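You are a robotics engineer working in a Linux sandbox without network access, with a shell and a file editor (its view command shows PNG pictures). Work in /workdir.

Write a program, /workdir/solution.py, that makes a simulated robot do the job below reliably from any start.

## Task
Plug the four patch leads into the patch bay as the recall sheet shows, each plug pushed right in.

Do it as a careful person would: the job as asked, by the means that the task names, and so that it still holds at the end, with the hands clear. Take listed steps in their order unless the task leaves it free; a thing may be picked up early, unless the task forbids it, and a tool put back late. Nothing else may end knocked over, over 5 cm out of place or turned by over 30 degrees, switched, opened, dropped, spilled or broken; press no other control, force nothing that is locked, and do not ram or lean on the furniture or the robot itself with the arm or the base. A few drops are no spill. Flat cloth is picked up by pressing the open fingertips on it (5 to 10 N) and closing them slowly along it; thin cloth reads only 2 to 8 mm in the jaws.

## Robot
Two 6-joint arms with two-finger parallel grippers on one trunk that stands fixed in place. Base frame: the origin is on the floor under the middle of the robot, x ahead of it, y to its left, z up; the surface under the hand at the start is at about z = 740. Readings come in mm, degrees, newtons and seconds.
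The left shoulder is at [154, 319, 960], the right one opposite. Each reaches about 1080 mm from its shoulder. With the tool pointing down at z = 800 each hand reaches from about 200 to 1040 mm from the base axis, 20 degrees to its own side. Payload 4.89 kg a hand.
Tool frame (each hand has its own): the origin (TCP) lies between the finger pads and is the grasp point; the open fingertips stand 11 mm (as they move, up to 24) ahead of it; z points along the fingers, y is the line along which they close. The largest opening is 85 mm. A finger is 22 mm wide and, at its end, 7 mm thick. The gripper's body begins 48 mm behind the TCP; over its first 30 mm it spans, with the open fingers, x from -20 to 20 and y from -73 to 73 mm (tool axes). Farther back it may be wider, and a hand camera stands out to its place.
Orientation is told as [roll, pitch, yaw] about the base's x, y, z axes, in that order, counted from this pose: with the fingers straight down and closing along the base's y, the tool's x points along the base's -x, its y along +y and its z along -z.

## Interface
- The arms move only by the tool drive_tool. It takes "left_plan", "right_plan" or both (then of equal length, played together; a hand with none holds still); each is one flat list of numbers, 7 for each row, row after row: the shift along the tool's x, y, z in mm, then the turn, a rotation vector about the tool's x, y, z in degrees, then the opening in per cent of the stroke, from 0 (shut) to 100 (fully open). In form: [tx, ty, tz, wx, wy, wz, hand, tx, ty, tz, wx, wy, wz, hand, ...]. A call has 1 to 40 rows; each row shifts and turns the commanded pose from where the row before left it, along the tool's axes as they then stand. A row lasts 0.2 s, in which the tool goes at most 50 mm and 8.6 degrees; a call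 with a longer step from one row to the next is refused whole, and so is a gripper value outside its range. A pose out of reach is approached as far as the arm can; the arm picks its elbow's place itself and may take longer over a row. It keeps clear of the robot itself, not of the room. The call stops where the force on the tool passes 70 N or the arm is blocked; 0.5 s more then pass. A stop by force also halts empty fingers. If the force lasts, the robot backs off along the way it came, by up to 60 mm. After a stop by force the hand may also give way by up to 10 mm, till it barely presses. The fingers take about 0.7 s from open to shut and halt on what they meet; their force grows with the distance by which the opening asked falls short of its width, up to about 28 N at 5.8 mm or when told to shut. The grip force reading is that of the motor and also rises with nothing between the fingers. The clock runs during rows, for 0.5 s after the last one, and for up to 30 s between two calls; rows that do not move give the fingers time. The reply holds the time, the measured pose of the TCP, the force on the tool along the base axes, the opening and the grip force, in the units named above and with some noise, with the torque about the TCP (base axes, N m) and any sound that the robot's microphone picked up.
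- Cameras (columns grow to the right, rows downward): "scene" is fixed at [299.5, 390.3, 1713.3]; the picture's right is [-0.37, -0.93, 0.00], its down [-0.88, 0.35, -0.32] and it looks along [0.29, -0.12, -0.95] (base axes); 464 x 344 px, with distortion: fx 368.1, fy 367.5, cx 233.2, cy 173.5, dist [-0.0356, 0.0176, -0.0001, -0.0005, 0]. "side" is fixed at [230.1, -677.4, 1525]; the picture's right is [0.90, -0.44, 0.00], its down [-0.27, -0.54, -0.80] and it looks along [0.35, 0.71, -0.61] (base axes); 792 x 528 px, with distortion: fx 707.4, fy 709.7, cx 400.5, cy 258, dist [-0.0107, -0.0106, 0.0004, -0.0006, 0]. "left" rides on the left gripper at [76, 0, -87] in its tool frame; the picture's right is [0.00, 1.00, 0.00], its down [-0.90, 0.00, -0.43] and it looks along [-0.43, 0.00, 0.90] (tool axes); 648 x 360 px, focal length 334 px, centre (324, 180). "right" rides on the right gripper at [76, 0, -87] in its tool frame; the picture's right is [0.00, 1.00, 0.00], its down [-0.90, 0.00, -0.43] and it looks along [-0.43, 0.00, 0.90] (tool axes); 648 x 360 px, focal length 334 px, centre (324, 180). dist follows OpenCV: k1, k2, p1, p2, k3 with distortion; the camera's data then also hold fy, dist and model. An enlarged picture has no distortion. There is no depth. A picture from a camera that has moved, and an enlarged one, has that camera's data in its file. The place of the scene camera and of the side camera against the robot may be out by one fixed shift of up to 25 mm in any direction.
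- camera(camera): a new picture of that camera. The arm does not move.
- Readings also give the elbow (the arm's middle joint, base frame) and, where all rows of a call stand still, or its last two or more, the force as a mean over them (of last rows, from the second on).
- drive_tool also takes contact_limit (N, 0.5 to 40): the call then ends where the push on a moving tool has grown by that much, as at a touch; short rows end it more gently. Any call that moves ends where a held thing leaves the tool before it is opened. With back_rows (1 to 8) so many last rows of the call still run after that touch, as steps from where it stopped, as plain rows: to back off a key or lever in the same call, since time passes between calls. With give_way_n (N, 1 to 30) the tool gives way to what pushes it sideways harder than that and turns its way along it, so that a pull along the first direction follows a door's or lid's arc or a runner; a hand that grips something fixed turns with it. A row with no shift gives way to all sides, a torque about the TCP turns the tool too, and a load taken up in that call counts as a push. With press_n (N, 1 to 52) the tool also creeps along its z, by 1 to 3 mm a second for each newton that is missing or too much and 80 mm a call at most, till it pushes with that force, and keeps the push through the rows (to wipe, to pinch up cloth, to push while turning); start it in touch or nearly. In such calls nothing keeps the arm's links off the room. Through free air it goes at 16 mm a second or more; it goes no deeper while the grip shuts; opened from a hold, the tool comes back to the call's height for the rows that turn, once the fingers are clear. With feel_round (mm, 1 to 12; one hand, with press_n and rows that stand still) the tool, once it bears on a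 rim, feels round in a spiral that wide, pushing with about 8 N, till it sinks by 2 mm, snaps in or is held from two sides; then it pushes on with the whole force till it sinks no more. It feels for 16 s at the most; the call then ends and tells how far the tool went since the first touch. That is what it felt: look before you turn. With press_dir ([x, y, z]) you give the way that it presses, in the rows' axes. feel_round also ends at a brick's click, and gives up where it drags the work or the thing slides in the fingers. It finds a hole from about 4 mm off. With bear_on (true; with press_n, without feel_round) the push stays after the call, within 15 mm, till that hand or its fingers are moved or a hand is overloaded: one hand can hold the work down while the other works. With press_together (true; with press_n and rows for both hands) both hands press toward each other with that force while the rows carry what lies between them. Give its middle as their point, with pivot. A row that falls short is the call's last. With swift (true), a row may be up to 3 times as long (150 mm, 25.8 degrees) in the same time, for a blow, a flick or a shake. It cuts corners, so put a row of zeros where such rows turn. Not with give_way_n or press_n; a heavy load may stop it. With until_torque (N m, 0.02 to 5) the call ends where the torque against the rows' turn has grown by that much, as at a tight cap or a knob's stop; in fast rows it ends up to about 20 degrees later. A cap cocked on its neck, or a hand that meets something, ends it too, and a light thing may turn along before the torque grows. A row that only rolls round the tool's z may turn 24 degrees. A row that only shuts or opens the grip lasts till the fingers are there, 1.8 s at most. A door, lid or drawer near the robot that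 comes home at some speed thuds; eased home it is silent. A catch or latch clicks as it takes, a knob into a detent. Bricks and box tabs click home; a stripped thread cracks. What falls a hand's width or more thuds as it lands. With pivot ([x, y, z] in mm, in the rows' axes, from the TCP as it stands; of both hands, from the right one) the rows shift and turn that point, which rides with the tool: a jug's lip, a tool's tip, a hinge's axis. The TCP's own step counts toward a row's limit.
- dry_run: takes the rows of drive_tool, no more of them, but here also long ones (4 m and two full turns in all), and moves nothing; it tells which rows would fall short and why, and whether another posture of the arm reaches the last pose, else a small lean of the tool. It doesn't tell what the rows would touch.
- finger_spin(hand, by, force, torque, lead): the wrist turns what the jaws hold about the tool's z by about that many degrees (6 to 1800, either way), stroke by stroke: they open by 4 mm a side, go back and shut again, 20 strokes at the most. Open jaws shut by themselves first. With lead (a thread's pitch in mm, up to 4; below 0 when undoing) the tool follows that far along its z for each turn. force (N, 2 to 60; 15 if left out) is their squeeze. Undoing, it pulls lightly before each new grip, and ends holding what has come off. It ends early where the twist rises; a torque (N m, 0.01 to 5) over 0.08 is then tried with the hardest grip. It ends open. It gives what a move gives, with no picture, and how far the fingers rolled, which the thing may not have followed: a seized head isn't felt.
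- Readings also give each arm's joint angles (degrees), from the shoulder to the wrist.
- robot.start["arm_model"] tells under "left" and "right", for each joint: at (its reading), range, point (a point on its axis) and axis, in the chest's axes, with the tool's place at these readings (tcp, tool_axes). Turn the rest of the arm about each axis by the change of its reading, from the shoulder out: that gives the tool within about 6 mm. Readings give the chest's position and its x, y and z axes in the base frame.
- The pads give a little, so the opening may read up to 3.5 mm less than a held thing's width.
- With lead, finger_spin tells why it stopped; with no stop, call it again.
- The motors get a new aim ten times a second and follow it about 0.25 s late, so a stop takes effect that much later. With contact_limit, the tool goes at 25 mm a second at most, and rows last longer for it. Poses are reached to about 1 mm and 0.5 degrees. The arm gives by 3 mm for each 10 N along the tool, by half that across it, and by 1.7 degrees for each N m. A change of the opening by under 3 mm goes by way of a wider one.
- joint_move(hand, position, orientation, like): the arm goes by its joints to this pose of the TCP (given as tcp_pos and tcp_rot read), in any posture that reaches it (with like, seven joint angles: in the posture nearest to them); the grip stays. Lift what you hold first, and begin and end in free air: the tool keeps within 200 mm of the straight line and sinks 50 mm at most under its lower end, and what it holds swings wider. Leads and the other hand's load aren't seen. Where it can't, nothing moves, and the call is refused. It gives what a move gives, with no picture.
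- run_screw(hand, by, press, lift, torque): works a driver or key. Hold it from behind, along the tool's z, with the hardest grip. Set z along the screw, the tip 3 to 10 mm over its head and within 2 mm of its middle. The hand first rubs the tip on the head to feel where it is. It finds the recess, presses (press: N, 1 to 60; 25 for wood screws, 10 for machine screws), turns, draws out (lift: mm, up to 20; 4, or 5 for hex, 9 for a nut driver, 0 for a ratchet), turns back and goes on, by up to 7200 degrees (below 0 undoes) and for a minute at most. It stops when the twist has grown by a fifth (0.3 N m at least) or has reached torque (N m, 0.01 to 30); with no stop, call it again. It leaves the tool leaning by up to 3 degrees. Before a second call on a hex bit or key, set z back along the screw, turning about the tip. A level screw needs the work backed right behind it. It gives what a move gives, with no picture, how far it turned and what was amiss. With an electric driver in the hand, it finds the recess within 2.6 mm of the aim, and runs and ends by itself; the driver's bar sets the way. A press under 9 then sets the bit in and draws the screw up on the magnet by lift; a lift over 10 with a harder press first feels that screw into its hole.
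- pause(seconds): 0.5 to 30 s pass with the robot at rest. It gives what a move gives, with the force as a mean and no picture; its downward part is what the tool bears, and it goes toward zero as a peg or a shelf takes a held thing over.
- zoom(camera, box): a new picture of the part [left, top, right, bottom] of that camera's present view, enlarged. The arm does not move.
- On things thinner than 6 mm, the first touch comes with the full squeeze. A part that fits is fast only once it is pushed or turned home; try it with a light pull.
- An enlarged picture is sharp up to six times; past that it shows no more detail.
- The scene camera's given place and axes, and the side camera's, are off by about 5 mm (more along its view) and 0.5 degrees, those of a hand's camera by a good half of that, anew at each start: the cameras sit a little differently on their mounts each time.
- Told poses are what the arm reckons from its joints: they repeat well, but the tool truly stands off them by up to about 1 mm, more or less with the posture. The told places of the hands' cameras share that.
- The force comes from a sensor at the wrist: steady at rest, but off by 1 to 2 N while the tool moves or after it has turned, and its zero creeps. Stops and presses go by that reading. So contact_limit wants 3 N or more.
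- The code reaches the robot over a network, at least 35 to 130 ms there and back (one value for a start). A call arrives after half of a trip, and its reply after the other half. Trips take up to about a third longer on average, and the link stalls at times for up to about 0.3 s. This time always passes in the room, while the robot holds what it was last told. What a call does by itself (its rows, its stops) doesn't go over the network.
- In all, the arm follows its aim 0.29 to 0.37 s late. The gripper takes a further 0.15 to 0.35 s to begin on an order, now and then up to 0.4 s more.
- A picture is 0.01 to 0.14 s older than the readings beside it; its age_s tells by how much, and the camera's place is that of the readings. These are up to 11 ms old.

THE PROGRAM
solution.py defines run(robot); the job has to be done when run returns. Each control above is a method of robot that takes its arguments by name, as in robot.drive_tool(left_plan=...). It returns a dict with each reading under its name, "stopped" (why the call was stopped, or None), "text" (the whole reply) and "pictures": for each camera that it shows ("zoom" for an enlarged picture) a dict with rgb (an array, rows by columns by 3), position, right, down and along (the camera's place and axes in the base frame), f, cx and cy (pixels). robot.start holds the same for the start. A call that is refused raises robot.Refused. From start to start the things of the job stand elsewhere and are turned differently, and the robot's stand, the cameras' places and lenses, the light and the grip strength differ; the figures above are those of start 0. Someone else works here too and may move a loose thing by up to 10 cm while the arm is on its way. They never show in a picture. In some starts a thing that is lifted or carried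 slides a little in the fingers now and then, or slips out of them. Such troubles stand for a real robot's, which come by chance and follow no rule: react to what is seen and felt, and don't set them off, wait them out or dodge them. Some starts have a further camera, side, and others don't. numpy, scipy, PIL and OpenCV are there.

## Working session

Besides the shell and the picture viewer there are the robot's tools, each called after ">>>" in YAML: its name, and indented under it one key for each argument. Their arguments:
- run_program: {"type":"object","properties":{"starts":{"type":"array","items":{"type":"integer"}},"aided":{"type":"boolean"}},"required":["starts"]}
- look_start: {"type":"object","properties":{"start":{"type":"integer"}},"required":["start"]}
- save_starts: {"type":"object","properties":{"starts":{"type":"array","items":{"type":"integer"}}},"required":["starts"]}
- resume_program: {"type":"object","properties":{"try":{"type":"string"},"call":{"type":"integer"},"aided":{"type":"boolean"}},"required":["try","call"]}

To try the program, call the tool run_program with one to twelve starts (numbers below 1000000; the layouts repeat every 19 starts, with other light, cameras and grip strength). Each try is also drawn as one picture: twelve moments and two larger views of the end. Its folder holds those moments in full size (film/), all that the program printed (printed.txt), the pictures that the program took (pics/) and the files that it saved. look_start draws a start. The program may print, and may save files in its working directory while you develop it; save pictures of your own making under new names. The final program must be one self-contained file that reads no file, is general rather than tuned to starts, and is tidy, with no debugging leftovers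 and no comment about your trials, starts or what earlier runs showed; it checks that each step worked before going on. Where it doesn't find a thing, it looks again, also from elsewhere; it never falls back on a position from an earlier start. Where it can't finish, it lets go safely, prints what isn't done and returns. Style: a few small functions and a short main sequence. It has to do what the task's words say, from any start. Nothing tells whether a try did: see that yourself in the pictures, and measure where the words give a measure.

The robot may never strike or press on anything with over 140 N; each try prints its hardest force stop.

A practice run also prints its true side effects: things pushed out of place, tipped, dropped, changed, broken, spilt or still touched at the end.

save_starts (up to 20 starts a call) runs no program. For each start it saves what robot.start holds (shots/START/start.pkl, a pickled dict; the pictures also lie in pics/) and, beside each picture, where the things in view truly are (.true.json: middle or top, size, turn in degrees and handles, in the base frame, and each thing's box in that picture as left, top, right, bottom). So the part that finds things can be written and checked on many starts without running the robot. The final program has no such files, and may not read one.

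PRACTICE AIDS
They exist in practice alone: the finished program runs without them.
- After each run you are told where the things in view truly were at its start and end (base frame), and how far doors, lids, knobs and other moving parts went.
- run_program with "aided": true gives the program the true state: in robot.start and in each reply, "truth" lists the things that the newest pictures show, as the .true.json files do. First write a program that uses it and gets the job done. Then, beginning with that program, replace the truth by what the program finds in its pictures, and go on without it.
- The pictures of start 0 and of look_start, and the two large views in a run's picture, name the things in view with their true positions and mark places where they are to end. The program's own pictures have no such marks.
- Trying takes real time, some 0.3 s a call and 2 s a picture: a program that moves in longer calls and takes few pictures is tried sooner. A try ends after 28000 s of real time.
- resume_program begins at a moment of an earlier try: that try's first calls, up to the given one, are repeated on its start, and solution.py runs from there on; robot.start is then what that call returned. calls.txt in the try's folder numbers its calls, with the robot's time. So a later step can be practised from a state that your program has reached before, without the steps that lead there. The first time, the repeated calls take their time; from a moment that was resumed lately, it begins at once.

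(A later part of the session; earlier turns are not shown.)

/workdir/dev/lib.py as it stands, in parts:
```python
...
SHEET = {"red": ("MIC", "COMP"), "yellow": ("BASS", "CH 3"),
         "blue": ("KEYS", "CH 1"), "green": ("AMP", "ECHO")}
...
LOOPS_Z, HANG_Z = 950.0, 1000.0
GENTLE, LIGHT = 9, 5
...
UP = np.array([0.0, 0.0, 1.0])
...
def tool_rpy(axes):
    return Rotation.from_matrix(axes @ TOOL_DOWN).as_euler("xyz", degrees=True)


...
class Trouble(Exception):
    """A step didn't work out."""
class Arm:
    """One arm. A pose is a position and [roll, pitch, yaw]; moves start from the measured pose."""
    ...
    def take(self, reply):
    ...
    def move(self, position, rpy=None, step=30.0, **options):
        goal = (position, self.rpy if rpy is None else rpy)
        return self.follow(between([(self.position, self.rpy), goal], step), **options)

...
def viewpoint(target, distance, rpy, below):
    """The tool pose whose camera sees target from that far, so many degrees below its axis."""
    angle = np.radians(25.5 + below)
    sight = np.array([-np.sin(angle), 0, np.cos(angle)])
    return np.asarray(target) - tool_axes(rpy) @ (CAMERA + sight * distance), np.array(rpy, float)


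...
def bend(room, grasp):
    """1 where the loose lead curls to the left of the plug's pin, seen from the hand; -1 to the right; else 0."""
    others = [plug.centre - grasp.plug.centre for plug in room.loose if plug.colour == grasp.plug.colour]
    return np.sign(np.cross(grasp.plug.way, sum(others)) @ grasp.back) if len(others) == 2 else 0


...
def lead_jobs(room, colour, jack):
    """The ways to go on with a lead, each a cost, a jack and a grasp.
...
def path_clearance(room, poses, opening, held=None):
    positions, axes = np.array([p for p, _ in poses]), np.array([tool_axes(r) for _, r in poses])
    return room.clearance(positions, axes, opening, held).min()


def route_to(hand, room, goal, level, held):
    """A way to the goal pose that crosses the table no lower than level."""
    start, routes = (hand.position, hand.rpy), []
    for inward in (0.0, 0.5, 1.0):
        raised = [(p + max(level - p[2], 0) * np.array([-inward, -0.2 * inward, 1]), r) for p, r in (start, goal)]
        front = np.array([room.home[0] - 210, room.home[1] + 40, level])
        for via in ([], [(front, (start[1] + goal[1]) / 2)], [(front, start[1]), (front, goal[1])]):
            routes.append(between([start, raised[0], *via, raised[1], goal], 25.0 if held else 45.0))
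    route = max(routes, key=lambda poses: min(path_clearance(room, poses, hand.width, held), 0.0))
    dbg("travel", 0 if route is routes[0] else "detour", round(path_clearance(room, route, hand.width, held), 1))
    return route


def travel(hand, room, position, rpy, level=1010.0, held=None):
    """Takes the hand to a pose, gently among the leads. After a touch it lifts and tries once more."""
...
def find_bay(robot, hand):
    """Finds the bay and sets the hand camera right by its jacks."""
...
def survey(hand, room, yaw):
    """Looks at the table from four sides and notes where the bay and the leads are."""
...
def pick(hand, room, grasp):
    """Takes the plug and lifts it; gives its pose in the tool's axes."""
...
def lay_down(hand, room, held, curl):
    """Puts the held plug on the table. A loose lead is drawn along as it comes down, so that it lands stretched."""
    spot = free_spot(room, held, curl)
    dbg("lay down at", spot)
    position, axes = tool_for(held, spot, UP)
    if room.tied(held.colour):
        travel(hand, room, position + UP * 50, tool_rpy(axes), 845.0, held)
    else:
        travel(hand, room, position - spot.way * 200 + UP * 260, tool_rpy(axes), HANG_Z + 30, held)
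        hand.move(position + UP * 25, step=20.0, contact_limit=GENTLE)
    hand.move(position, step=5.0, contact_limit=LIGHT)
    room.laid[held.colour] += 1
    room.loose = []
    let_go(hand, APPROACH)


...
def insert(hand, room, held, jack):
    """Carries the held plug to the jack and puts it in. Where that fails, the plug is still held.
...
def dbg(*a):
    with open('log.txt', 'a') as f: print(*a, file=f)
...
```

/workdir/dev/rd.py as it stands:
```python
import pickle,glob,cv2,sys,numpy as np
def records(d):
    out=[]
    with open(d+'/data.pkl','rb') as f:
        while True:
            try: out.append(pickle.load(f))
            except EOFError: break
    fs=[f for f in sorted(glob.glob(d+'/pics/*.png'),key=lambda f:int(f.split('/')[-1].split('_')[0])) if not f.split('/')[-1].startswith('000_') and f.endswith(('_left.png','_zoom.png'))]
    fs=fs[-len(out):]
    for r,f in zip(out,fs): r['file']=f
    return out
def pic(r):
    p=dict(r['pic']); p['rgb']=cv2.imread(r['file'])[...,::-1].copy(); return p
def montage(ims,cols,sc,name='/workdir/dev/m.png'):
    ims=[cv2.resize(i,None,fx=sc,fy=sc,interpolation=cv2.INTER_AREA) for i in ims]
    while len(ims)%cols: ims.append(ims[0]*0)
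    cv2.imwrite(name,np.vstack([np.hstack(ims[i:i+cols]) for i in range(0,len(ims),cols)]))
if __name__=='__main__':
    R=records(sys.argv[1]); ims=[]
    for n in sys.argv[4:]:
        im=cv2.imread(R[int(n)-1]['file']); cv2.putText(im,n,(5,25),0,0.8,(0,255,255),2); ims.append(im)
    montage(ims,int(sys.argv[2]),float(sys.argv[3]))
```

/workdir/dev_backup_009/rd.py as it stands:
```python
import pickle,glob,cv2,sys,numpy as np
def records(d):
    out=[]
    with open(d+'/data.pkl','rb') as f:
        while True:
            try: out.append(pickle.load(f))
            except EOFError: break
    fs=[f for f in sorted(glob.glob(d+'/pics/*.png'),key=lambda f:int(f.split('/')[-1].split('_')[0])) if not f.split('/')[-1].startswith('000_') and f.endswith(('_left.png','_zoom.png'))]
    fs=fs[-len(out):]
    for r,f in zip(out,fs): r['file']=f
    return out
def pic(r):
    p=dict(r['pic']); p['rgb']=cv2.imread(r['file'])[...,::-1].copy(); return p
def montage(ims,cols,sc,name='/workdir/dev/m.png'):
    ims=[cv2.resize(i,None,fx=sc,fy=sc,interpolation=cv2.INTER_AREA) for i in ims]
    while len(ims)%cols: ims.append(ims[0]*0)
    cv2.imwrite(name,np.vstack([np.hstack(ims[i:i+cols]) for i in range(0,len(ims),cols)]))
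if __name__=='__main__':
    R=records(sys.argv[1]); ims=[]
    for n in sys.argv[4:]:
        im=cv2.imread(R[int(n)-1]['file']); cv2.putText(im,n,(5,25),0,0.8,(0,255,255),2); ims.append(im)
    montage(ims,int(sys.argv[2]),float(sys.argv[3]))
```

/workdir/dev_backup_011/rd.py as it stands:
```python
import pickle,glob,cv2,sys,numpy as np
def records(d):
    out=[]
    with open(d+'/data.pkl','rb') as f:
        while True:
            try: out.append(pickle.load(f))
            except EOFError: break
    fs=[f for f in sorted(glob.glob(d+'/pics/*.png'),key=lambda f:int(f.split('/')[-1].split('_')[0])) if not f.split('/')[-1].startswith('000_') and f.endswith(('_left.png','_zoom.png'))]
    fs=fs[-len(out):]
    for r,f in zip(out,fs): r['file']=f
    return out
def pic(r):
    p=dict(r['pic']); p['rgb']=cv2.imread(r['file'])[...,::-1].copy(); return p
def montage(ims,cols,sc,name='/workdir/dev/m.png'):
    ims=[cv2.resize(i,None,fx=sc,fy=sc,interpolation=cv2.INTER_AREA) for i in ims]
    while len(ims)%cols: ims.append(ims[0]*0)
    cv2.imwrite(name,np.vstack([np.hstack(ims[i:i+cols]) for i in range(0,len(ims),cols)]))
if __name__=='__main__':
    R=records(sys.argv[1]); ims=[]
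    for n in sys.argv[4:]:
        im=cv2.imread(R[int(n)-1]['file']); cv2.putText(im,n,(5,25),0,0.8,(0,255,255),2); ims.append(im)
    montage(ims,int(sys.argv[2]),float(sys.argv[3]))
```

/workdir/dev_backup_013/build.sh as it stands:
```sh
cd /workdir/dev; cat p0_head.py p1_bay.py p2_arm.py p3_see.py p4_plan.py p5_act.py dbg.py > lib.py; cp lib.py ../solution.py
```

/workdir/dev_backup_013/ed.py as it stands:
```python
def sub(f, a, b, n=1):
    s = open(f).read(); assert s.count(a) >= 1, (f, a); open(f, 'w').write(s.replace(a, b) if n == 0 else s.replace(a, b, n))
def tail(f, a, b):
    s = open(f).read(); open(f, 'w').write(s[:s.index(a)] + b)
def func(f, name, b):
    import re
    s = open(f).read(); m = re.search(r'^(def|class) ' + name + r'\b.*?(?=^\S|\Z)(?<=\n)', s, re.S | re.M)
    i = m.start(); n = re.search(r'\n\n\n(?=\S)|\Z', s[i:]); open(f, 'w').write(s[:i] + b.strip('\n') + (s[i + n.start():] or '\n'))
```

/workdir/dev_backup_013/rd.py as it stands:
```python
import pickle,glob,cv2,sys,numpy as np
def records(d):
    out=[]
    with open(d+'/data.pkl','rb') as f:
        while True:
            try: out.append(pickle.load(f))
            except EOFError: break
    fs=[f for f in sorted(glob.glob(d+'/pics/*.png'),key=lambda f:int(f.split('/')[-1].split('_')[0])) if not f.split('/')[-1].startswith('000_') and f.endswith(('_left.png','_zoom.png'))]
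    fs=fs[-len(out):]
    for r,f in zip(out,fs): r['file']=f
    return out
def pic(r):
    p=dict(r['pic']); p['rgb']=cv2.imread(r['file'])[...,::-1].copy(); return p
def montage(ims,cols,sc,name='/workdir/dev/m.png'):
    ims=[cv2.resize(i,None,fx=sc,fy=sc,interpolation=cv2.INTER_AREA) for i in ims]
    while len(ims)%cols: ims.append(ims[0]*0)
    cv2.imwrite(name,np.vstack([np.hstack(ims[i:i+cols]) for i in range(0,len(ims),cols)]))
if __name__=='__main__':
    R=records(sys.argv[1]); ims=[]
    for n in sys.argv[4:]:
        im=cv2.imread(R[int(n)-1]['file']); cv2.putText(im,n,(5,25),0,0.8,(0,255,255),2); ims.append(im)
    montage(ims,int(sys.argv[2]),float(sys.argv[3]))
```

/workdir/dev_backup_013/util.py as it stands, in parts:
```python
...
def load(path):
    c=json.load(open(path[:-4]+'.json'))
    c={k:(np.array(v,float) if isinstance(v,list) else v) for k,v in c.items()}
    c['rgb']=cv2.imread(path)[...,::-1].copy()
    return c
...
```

View /workdir/dev/m.png

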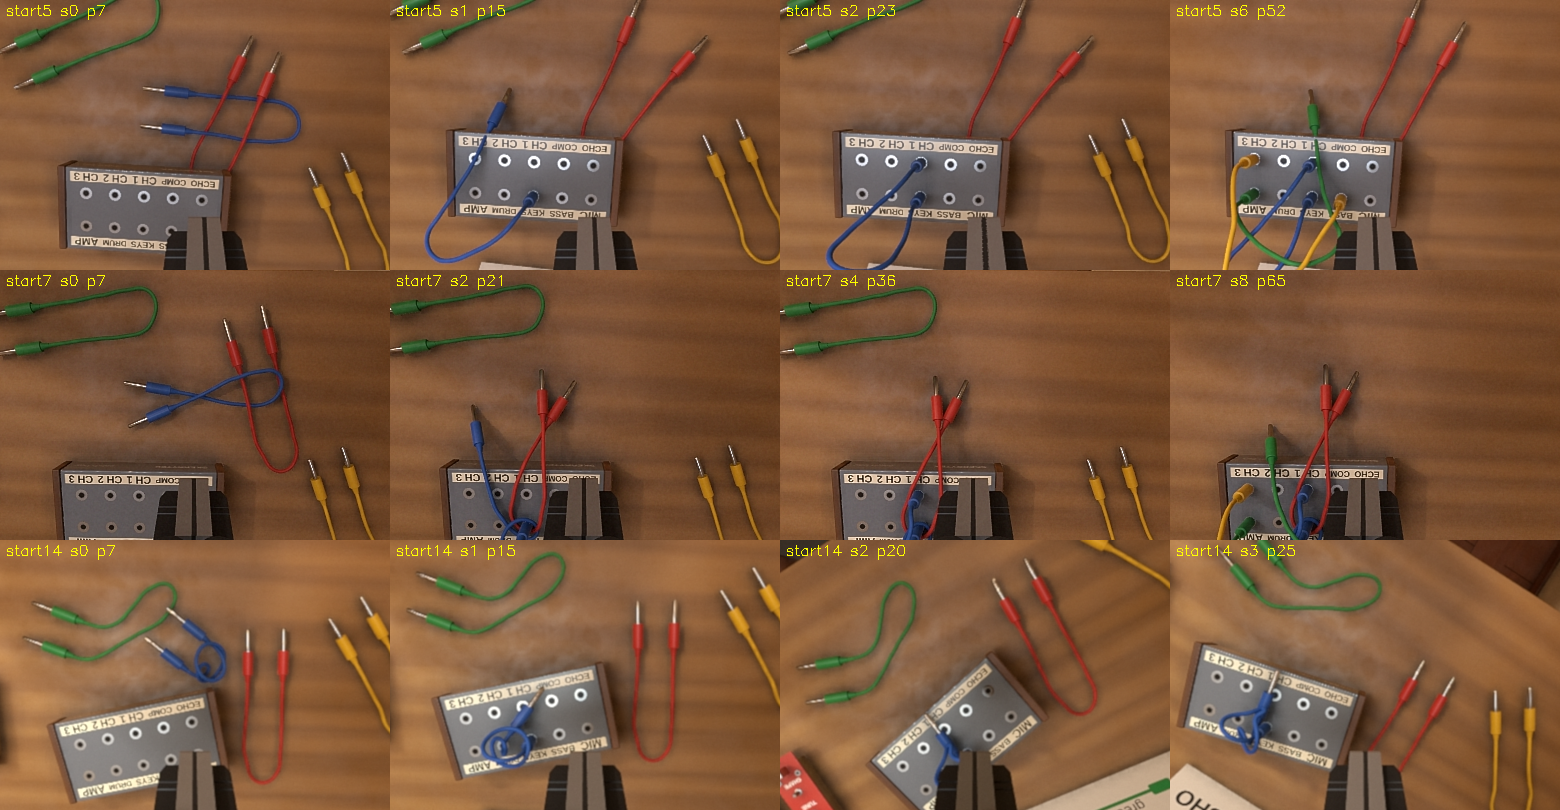

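```bash
cd /workdir/dev; python3 - <<'E'
import cv2,numpy as np
from rd import *
R=records('../runs/015_start5')
ims=[cv2.imread(R[n-1]['file']) for n in (2,3,4,54,55,57)]
montage(ims,2,1.0)
E
grep -n "calib" ../runs/015_start5/log.txt; grep "picture" ../runs/015_start5/log.txt | head -3
```

```text
15:calib [742.1 167.7 790.4  -3.   -3.   -0.5   5.8   0.   -0.3  -0.4] [10, 10, 8, 8] 0.08850393804370071 0.2115624658116336
   picture 1
   picture 2
   picture 3
```

View /workdir/dev/m.png

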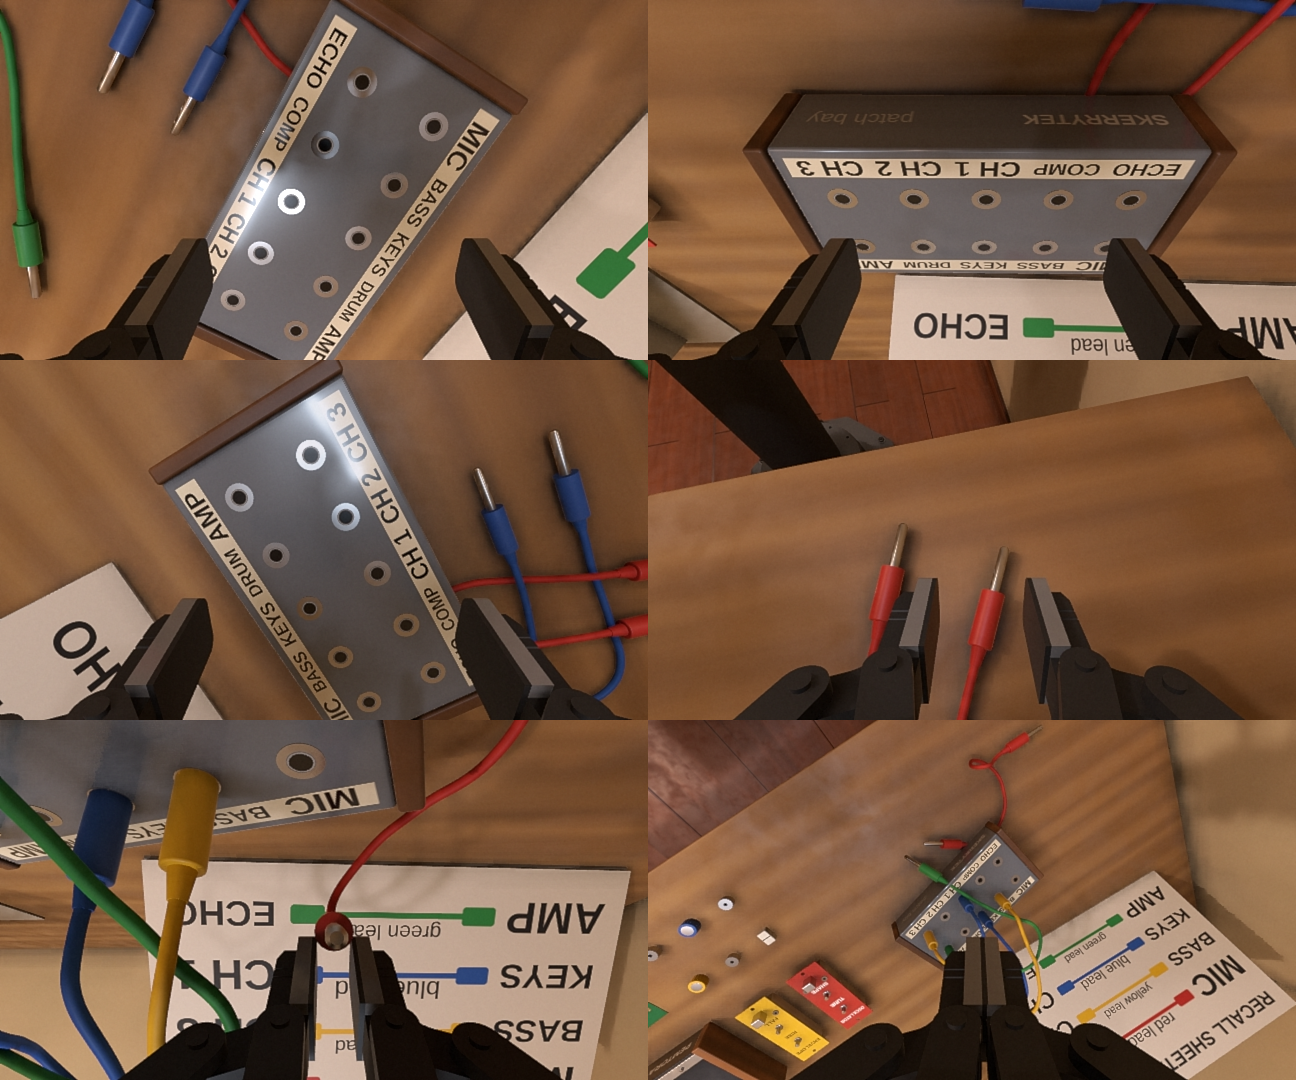

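```bash
cd /workdir; python3 - <<'E'
import json,glob
for s in range(19):
    T={}
    for f in glob.glob(f'shots/{s}/pics/*.true.json'):
        d=json.load(open(f)); d=d if isinstance(d,list) else d.get('things',d)
        for t in d:
            if t['name']=='patch bay': T=t
    print(s,{k:v for k,v in T.items() if k not in('box','name','corners')})
E
python3 - <<'E'
import sys; sys.path.insert(0,'/workdir/dev')
from rd import *
R=records('/workdir/runs/015_start5')
for n in (1,3,52,54,55,56,57,60,61,62,63,64,65):
    for t in R[n-1]['truth']:
        if t['name']=='patch bay': print(n,{k:v for k,v in t.items() if k in('centre','tilt','turn','yaw','size')})
print([t for t in R[2]['truth'] if t['name'] in('patch bay','red patch lead')])
E
```

```text
0 {}
1 {}
2 {}
3 {}
4 {}
5 {}
6 {}
7 {}
8 {}
9 {}
10 {}
11 {}
12 {}
13 {}
14 {}
15 {}
16 {}
17 {}
18 {}
1 {'centre': [743.0, 168.0, 767.0], 'size': [220.0, 112.0, 52.0], 'yaw': -93.0, 'tilt': 1}
3 {'centre': [743.0, 168.0, 767.0], 'size': [220.0, 112.0, 52.0], 'yaw': -93.0, 'tilt': 1}
52 {'centre': [743.0, 168.0, 767.0], 'size': [220.0, 112.0, 52.0], 'yaw': -93.0, 'tilt': 1}
54 {'centre': [743.0, 168.0, 767.0], 'size': [220.0, 112.0, 52.0], 'yaw': -93.0, 'tilt': 1}
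55 {'centre': [716.0, 155.0, 768.0], 'size': [220.0, 112.0, 52.0], 'yaw': -77.0, 'tilt': 1}
56 {'centre': [716.0, 155.0, 768.0], 'size': [220.0, 112.0, 52.0], 'yaw': -77.0, 'tilt': 1}
57 {'centre': [716.0, 155.0, 768.0], 'size': [220.0, 112.0, 52.0], 'yaw': -77.0, 'tilt': 1}
61 {'centre': [712.0, 152.0, 766.0], 'size': [220.0, 112.0, 52.0], 'yaw': -74.0, 'tilt': 0}
62 {'centre': [712.0, 152.0, 766.0], 'size': [220.0, 112.0, 52.0], 'yaw': -74.0, 'tilt': 0}
65 {'centre': [712.0, 152.0, 766.0], 'size': [220.0, 112.0, 52.0], 'yaw': -74.0, 'tilt': 0}
[{'name': 'red patch lead', 'centre': [664.0, 267.0, 745.0], 'corners': [[582.0, 279.0, 748.0], [719.0, 227.0, 742.0], [732.0, 249.0, 742.0], [603.0, 320.0, 749.0]], 'top_z': 750.0}, {'name': 'patch bay', 'centre': [743.0, 168.0, 767.0], 'size': [220.0, 112.0, 52.0], 'yaw': -93.0, 'tilt': 1, 'foot_top_z': [740.0, 794.0]}]
```

```bash
cd /workdir/dev; L=../runs/015_start5/log.txt; n=$(grep -n "JOB MIC" $L | sed -n 2p | cut -d: -f1); sed -n "$((n+4)),+16p" $L | sed "s/\['hardest.*//" | cut -c1-200; python3 - <<'E'
import cv2,numpy as np,json
ims=[]
for s in (5,):
    im=cv2.imread(f'/workdir/shots/{s}/pics/000_side.png')
    print(None if im is None else im.shape)
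E
ls /workdir/shots/5/pics
```

```text
   . 613.0 l [573.4 286.7 785.3] [ -13.5  -16.7 -119.7] F [-0.2  1.1 -0.3] w 30.7 0.0 ['contact_limit']  
   . 614.3 l [569.1 282.3 781.2] [ -12.7  -16.5 -119.9] F [0.  0.1 0.5] w 30.7 0.1 ['contact_limit']  
   . 616.0 l [569.2 282.3 781.3] [ -12.7  -16.5 -119.9] F [-0.1 -0.1  0.1] w 4.1 32.0 []  
   . 619.8 l [592.8 310.7 841.3] [ -12.7  -16.5 -119.9] F [ 0.  -0.4 -0.8] w 4.1 31.5 ['contact_limit']  
lay down at <red [537.1 317.7 747. ] [  0. 100.   0.] q1.00>
travel 0 38.7
   . 624.4 l [593.2 309.4 926.3] [ -12.9  -16.2 -119.7] F [ 1.6 -0.8 -3.5] w 4.1 31.8 ['contact_limit'] stopped in row 5 (left hand): the force on the tool changed by as much as was asked; the command
travel 0 40.7
   . 626.4 l [592.9 309.2 948.3] [ -12.9  -16.1 -119.7] F [ 1.3 -1.  -8.8] w 4.1 31.4 ['contact_limit']  
   . 630.5 l [ 531.1   66.3 1041.3] [   4.3   -7.  -122. ] F [-0.3  0.6 -2.2] w 4.1 31.3 []  
   . 643.8 l [531.  266.6 807.8] [   4.3   -7.  -122. ] F [-0.2 -0.9  0.2] w 4.1 32.0 ['contact_limit']  
   . 645.9 l [531.3 265.5 781. ] [   4.3   -7.  -122. ] F [-0.3  0.3  0.2] w 4.1 32.4 ['contact_limit']  
   . 647.4 l [531.3 265.5 781. ] [   4.3   -7.  -122. ] F [-0.5  0.1 -0.4] w 25.2 0.0 []  
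   . 651.1 l [531.2 275.9 849.7] [   4.3   -7.  -122. ] F [-0.1 -0.2 -0.3] w 25.2 0.1 ['contact_limit']  
travel 0 28.5
   . 655.5 l [531.7 276.2 930.4] [   4.3   -7.  -122. ] F [-0.3  0.3  0.4] w 25.2 0.0 ['contact_limit']  
   . 659.5 l [ 431.7  327.8 1084.5] [  0.2 -22.  -30.1] F [4.7 3.8 0.8] w 25.2 0.0 []  
(528, 792, 3)
000_left.json
000_left.png
000_left.true.json
000_right.json
000_right.png
000_right.true.json
000_scene.json
000_scene.png
000_scene.true.json
000_side.json
000_side.png
000_side.true.json
```

```bash
cd /workdir/dev; L=../runs/015_start14/log.txt; n=$(grep -n "JOB CH 1" $L | sed -n 1p | cut -d: -f1); sed -n "$((n-4)),+20p" $L | cut -c1-220; grep "close look\|^JOB\|TROUBLE" $L | cut -c1-220 | sed -n 4,16p; python3 rd.py ../runs/015_start14 3 0.8 9 10 12 14 17 22
```

```text
bay 0.7 [-1.1  0.   0.5] 0.0 {'MIC': 4, 'BASS': 4, 'DRUM': 2, 'AMP': 3, 'ECHO': 4, 'COMP': 4, 'CH 2': 4, 'CH 3': 4, 'CH 1': 2}
SURVEY wall 577 kit -49 ['KEYS'] [] r96 r96 y94 y94 b85 g100 g100 missing 0
   loose [<red [692.7 275.2 747.1] [-99.  -5.  11.] q0.96>, <red [691.8 323.2 746.5] [-100.   -4.    2.] q0.96>, <yellow [671.7 409.9 746.8] [-83. -55.  -8.] q0.94>, <yellow [643.8 448.5 746.8] [-83. -56.  -8.] q0.94>, <
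  option <blue [793.  124.6 801.4] [-73.  56. -38.] q0.85> CH 1 (45, 30, -25, 8.5) True False 5.9
JOB CH 1 <blue [793.  124.6 801.4] [-73.  56. -38.] q0.85> (45, 30, -25, 8.5) True False 3.4
travel 0 22.5
   . 117.5 l [758.3 109.8 966.6] [ 8.6 12.7  1.5] F [-0.5  2.3  1. ] w 38.7 0.1 []  
   . 122.0 l [758.9 110.3 880.8] [ 8.6 12.7  2. ] F [ 0.4 -0.2 -0.4] w 38.7 0.1 ['contact_limit']  
   picture 17
close look <blue [793.  124.6 801.4] [-73.  56. -38.] q0.85> -> <blue [792.7 124.6 801. ] [-71.  58. -40.] q0.85> 0.8390425 true <blue [792.7 124.6 801. ] [-71.  58. -40.] q0.85>
   . 125.6 l [791.6 118.3 828.6] [ 8.  12.   0.5] F [-0.9  0.3  0.1] w 38.7 0.1 ['contact_limit']  
   . 126.8 l [795.6 118.4 821.3] [ 8. 12.  0.] F [-0.4 -1.3  0.5] w 38.7 0.1 ['contact_limit']  
   . 129.3 l [795.6 117.7 825.9] [ 8.4 11.6  0.3] F [-2.6  0.   8.8] w 9.7 39.7 []  
TROUBLE the plug didn't come up with the fingers
   . 130.3 l [795.6 117.1 826.9] [ 8.4 11.7  0.3] F [-0.2  0.5  3.4] w 7.9 35.3 ['contact_limit'] stopped in row 1 (left hand): the force on the tool changed by as much as was asked; the commanded pose now lies on the ro
   . 131.8 l [795.3 118.  825.5] [ 8.4 11.7  0.4] F [ 0.5 -0.7  0.3] w 24.9 0.0 []  
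   . 135.0 l [807.9 109.2 883.9] [ 8.1 12.   0.3] F [-0.7  0.1  0.4] w 24.9 0.0 ['contact_limit']  
travel detour 27.9
   . 138.9 l [776.2 104.1 946.4] [ 8.1 12.   0.3] F [ 0.2  0.5 -0.3] w 24.9 0.1 ['contact_limit']  
   . 141.8 l [ 535.8  291.7 1084.2] [  0.  -22.3 -30.2] F [ 2.4 -1.4  0.9] w 24.9 0.1 []  
   . 143.4 l [ 535.9  291.6 1084.2] [  0.  -22.3 -30.2] F [ 2.4 -1.4  0.3] w 0.0 35.8 []  
close look <blue [793.  124.6 801.4] [-73.  56. -38.] q0.85> -> <blue [792.7 124.6 801. ] [-71.  58. -40.] q0.85> 0.8390425 true <blue [792.7 124.6 801. ] [-71.  58. -40.] q0.85>
TROUBLE the plug didn't come up with the fingers
JOB CH 1 <blue [797.9 123.4 798.5] [-94. -26. -21.] q0.75> (55, 30, -8, 8.5) True False 2.7
close look <blue [797.9 123.4 798.5] [-94. -26. -21.] q0.75> -> <blue [798.  123.5 799. ] [-95. -22. -22.] q0.66> 0.5405097 true <blue [798.  123.5 799. ] [-95. -22. -22.] q0.66>
TROUBLE the plug isn't where it was seen
JOB KEYS <blue [822.3 135.7 805. ] [  -0.   -0. -100.] q1.00> (45, 0, 70, 8.5) True False 1.0
close look <blue [822.3 135.7 805. ] [  -0.   -0. -100.] q1.00> -> <blue [822.5 131.4 804.2] [ -7. -13. -99.] q0.56> 0.6912061 true <blue [830.2 132.8 799.5] [-86.  34. -37.] q1.00>
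TROUBLE the plug didn't come up with the fingers
JOB push home KEYS [-97.5 -22.4  -0. ] 0.0
JOB KEYS <blue [818.7 134.1 805.5] [  -0.   -0. -100.] q1.00> (55, 0, 100, 8.5) True False 1.0
close look <blue [818.7 134.1 805.5] [  -0.   -0. -100.] q1.00> -> <blue [818.8 130.5 804.8] [  -2.    5. -100.] q0.67> 0.75455654 true <blue [827.5 129.7 800. ] [-79.  45. -42.] q1.00>
JOB KEYS <blue [818.7 134.1 805.5] [  -0.   -0. -100.] q1.00> (45, 0, -8, 8.5) True False 0.5
close look <blue [818.7 134.1 805.5] [  -0.   -0. -100.] q1.00> -> <blue [819.3 133.2 805.4] [ 10.   1. -99.] q0.73> 0.81794983 true <blue [819.3 133.2 805.4] [ 10.   1. -99.] q0.73>
```

View /workdir/dev/m.png

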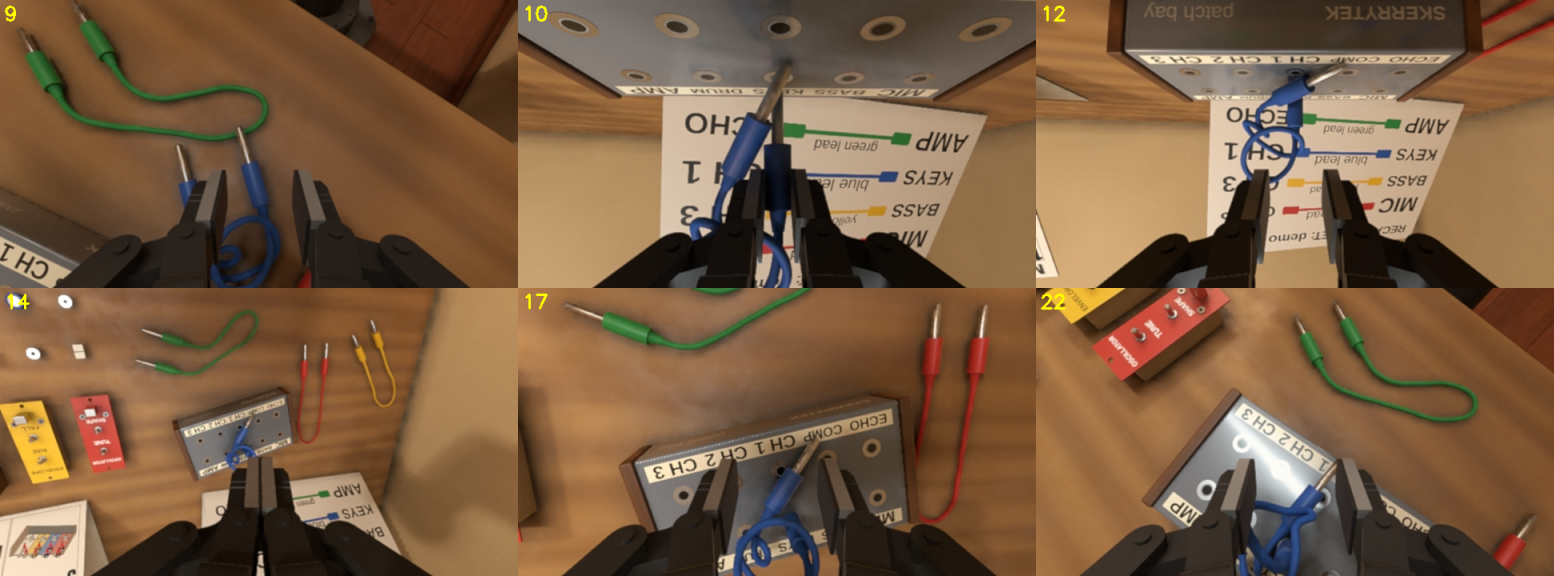

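```bash
cd /workdir/dev; python3 - <<'E'
from rd import *
R=records('../runs/015_start7')
last=None
for r in R:
    z=[t['centre'] for t in r['truth'] if t['name']=='blue plug' and abs(t['centre'][0]-928)<6 and abs(t['centre'][1]-215)<6]
    if z and z!=last: print(r['n'],z); last=z
print(len(R))
montage([cv2.imread(r['file']) for r in R[-2:]]+[cv2.imread(R[n-1]['file']) for n in (12,17,18,21)],2,1.0)
E
L=../runs/015_start7/log.txt; grep -n "standing\|^JOB\|pressed" $L | cut -c1-100 | tr '\n' ';'; n=$(grep -n "in hand" $L | sed -n 1p | cut -d: -f1); echo; sed -n "$n,+9p" $L | cut -c1-330;  n=$(grep -n "JOB push" $L | sed -n 1p | cut -d: -f1); sed -n "$n,+13p" $L | cut -c1-330
```

```text
10 [[926.0, 214.0, 835.0]]
12 [[928.0, 215.0, 801.0]]
90 [[929.0, 215.0, 801.0]]
98 [[928.0, 215.0, 801.0]]
104
34:JOB KEYS <blue [748.3 239.6 747. ] [-16. -99.   0.] q0.99> (45, 0, 0, 6.3) True False 2.0;59:pressed [-2.6  0.1  1.6] False;63:standing blue -0.5 0.76;81:JOB push home KEYS [-100.     1.1   -0. ] 0.0;86:standing blue -2.5 0.69;93:standing blue -2.5 0.7;112:JOB CH 1 <blue [809.2 150.2 767.7] [-78. -26. -57.] q0.99> (45, 0, 25, 8.5) True False 0.3;161:JOB CH 1 <blue [793.3 177.5 765.6] [-85.  -1. -53.] q0.98> (55, 0, 0, 8.5) True False 0.7;181:pressed [-1.6 -1.4  0. ] True;185:standing blue 0.5 0.86;205:JOB AMP <green [697.1  72.3 747. ] [ 15. -99.   0.] q1.00> (45, 0, 0, 6.3) True False 0.8;227:pressed [-0.7 -0.4 -1.4] True;231:standing green -0.5 1.0;252:JOB BASS <yellow [871.3 508.8 747. ] [-94. -33.  -0.] q0.86> (-30, 0, -8, 4.0) False False 7.0;289:JOB BASS <yellow [704.1 168.6 747. ] [ 20. -98.   0.] q0.99> (45, 0, 0, 6.3) True False 1.3;311:pressed [-1.1  1.2 -0.8] True;315:standing yellow -0.5 0.99;334:JOB CH 3 <yellow [827.8 262.  777.5] [-53.  69. -49.] q0.91> (45,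 0, -25, 8.5) True False 2.0;354:pressed [-2.  -0.1 -1. ] True;358:standing yellow 1.0 1.0;378:JOB MIC <red [777.6 255.2 756.1] [-81.  50. -30.] q0.71> (45, -15, -8, 8.5) True False 2.8;409:JOB MIC <red [785.3 255.3 756.9] [-77.  55. -32.] q0.99> (35, 15, 0, 8.5) True False 2.6;463:JOB MIC <red [725.9 141.5 747. ] [   1. -100.    0.] q0.99> (45, 0, 0, 6.3) True False 1.5;485:pressed [-1.4  0.  -1.3] True;489:standing red 0.0 0.99;508:JOB COMP <red [831.7 250.7 773. ] [-65.  31. -69.] q1.00> (35, 15, -8, 8.5) True False 1.8;528:pressed [-1.7 -0.1 -1.4] True;532:standing red -0.5 1.0;551:JOB ECHO <green [833.1 196.7 776.4] [-64. -12. -76.] q1.00> (45, 0, 8, 8.5) True False 0.9;574:pressed [-1.7  0.7 -1.2] True;578:standing green 0.0 1.0;602:standing blue 4.0 0.48;603:standing blue 0.5 0.87;604:standing green 0.0 0.99;605:standing yellow 0.5 0.83;606:standing yellow 1.0 1.0;607:standing red -1.0 0.74;608:standing red 0.5 0.99;609:standing green -0.5 0.99;
in hand: expected <blue [-2.3  0.  23.8] [71.  0. 71.] q1.00> seen <blue [-0.3  0.  23.2] [71.  0. 71.] q3.02>
   . 87.3 l [910.8 215.5 853.7] [ -0.2 -45.   -0.6] F [ 0.9 -0.3 -0.7] w 14.1 30.4 ['contact_limit']  
   . 96.5 l [909.  215.4 823.9] [  0.5 -50.7  -2. ] F [1.5 0.2 0.4] w 14.1 31.0 ['press_n', 'press_dir', 'feel_round'] stopped in row 5 (left hand): it sank and bears again, or is held from two sides; the commanded pose is now the measured one ['the left tool went since the first touch: [-1.7, 0.2, -26.9]']
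   . 98.2 l [908.9 215.3 823.8] [  0.5 -50.8  -2. ] F [1.2 0.8 2.1] w 14.1 30.9 ['press_n', 'press_dir']  
   . 99.6 l [908.9 215.3 824.8] [  0.6 -50.7  -2. ] F [-0.7  0.4  0.1] w 14.1 30.5 ['contact_limit'] stopped in row 4 (left hand): the force on the tool changed by as much as was asked; the commanded pose now lies on the row's line, as far along as the tool got 
   . 102.2 l [908.4 215.5 822.8] [  0.6 -51.9  -2. ] F [-2.   0.  17.7] w 14.1 31.0 ['press_n', 'press_dir']  
pressed [-2.6  0.1  1.6] False
   . 104.7 l [908.6 215.4 822.7] [  0.5 -52.   -2. ] F [ 0.5 -0.4  0.6] w 24.4 0.0 []  
   . 109.9 l [824.2 217.6 882. ] [  0.5 -50.8  -2. ] F [ 0.  -0.7 -0.5] w 24.8 0.1 ['contact_limit']  
   picture 12
JOB push home KEYS [-100.     1.1   -0. ] 0.0
travel 0 69.9
   . 136.3 l [869.4 215.3 977.6] [ -0.4 -40.1  -0.2] F [-0.4  0.3  0.9] w 24.8 0.0 []  
   . 140.1 l [869.  216.2 909.2] [  0.2 -39.9  -0.6] F [-0.2  0.3  0. ] w 24.8 0.1 ['contact_limit']  
   picture 17
standing blue -2.5 0.69
   . 144.4 l [920.6 214.8 848.4] [  0.2 -39.9  -0.6] F [-0.9 -0.9  0.4] w 24.8 0.1 ['contact_limit']  
   . 146.1 l [920.5 214.8 847.3] [  0.1 -39.9  -0.5] F [-0.5 -1.   0.8] w 13.7 30.8 []  
   . 149.1 l [920.7 214.6 845.9] [  0.2 -41.   -0.6] F [-3.4  0.  23.9] w 13.7 30.5 ['press_n', 'press_dir']  
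   . 151.4 l [920.3 214.7 847. ] [  0.2 -41.1  -0.5] F [-0.2 -0.6  0.3] w 24.8 0.1 []  
   . 156.7 l [850.1 215.7 915.4] [  0.2 -39.9  -0.5] F [ 0.9 -0.3  0.2] w 24.8 0.1 ['contact_limit']  
   picture 18
standing blue -2.5 0.7
travel 0 111.5
```

View /workdir/dev/m.png

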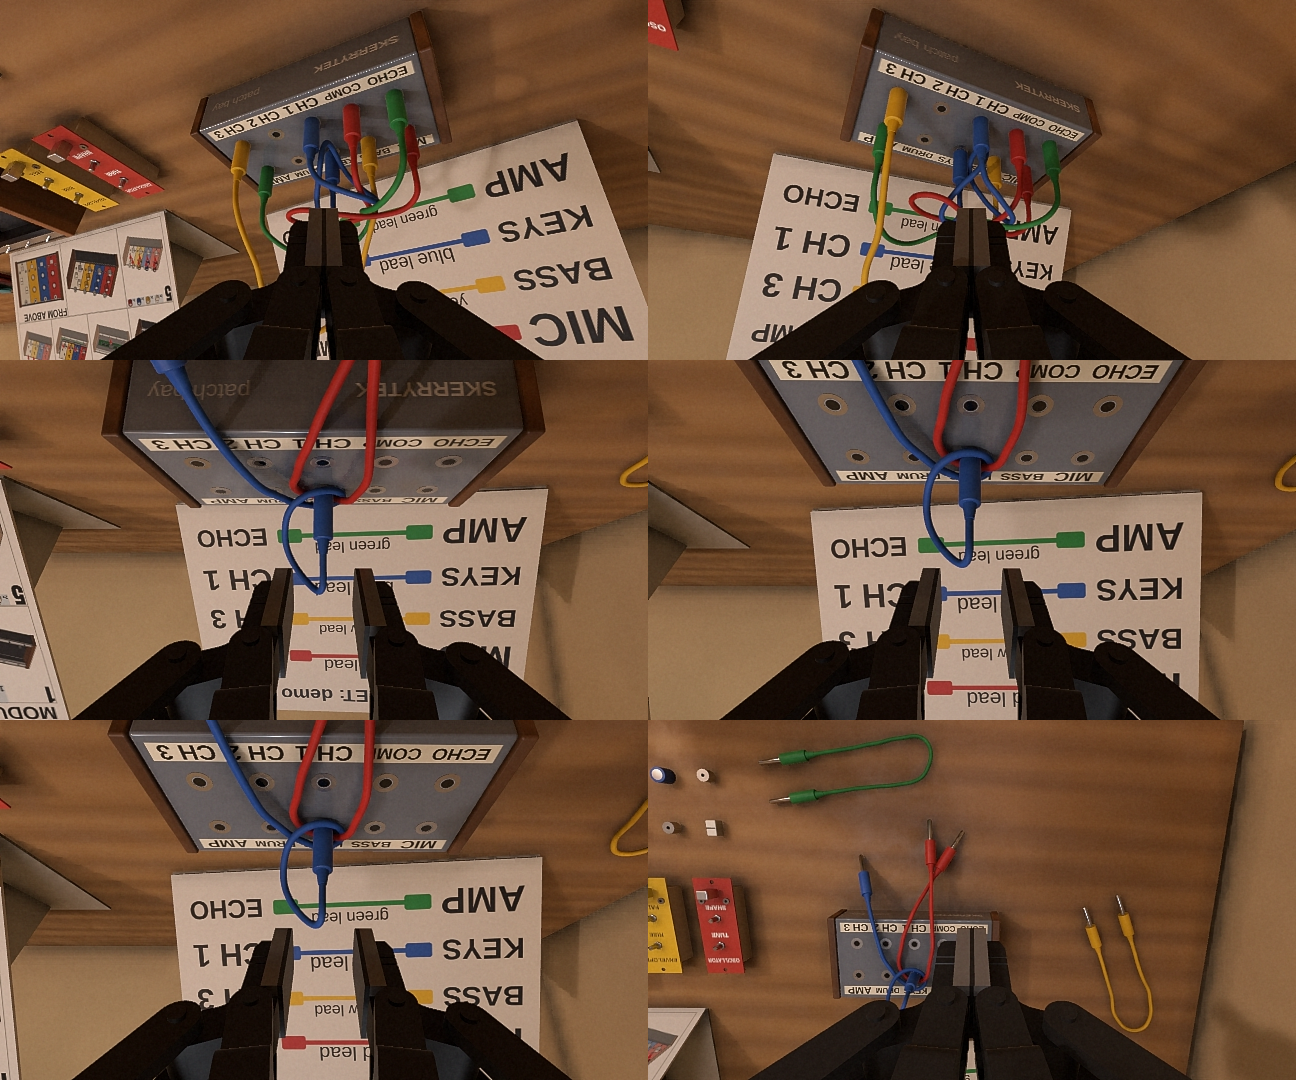

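```bash
cd /workdir/dev; cat > e2.py <<'E'
from ed import *
sub('p5_act.py','''        travel(hand, room, position - spot.way * 200 + UP * 260, tool_rpy(axes), HANG_Z + 30, held)
        hand.move(position + UP * 25, step=20.0, contact_limit=GENTLE)
''','''        travel(hand, room, position - spot.way * 200 + UP * 260, tool_rpy(axes) * UP, HANG_Z + 30, held)
        hand.move(position + UP * 25, tool_rpy(axes), step=20.0, contact_limit=GENTLE)
''')
sub('p5_act.py','''    route = max(routes, key=lambda poses: min(path_clearance(room, poses, hand.width, held), 0.0))
''','''    route = max(routes, key=lambda poses: min(path_clearance(room, poses, hand.width, held), 0.0))
    if path_clearance(room, route, hand.width, held) < min(path_clearance(room, [start], hand.width, held), 0) - 30:
        raise Trouble("the arm has no room on its way")
''')
E
python3 e2.py; sh build.sh; grep -h "^travel" ../runs/01[2-5]*/log.txt | awk '$3<0{print $2,$3}' | sort -k2 -n | tr '\n' ';'
cat > exp2.py <<'E'


def watch(robot, right, hand, tag):
    target = np.array([hand.position[0], hand.position[1], (hand.position[2] + 740) / 2])
    p, r = viewpoint(target, 420, [72, 20, 0], 0.0)
    p[2] = max(p[2], 930)
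    right.move(p, r, rest=2)
    right.take(robot.camera(camera='right'))
    im = robot.zoom(camera='right', box=[174, 0, 474, 330])['pictures']['zoom']['rgb']
    cv2.imwrite(f'w_{tag}.png', im[..., ::-1])


def run(robot):
    hand = Arm(robot, "left")
    right = Arm(robot, "right"); right.move([400, -380, 1120], [0, 0, 0])
    room = find_bay(robot, hand)
    survey(hand, room, 0)
    colour = 'yellow' if abs(room.home[1] - 251.5) < 3 else 'blue'
    cost, jack, grasp = min(lead_jobs(room, colour, SHEET[colour][0]), key=lambda j: j[0])
    dbg('JOB', grasp.plug, grasp.style)
    held = pick(hand, room, grasp)
    for k, z in enumerate((930, 1030, 1130)):
        hand.move([*hand.position[:2], z], step=20.0, rest=4)
        watch(robot, right, hand, k)
    right.move([400, -380, 1120], [0, 0, 0])
    hand.move([*hand.position[:2], 1030], step=20.0)
    lay_down(hand, room, held, bend(room, grasp) or 1)
    survey(hand, room, 0)
E
cat lib.py exp2.py > ../solution.py
```

```text
0 -80.1;0 -80.1;detour -40.2;detour -35.8;detour -35.8;detour -35.8;0 -30.6;detour -30.1;detour -28.1;detour -24.5;detour -17.4;detour -17.4;detour -17.4;detour -17.4;detour -17.4;detour -17.4;detour -17.4;detour -17.4;detour -17.4;detour -17.4;detour -17.4;detour -17.4;detour -17.4;detour -15.4;detour -14.1;detour -12.9;detour -12.9;detour -12.8;detour -12.1;detour -11.7;detour -11.5;detour -10.6;detour -9.8;0 -9.6;0 -9.3;detour -8.5;detour -7.2;detour -2.5;
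```

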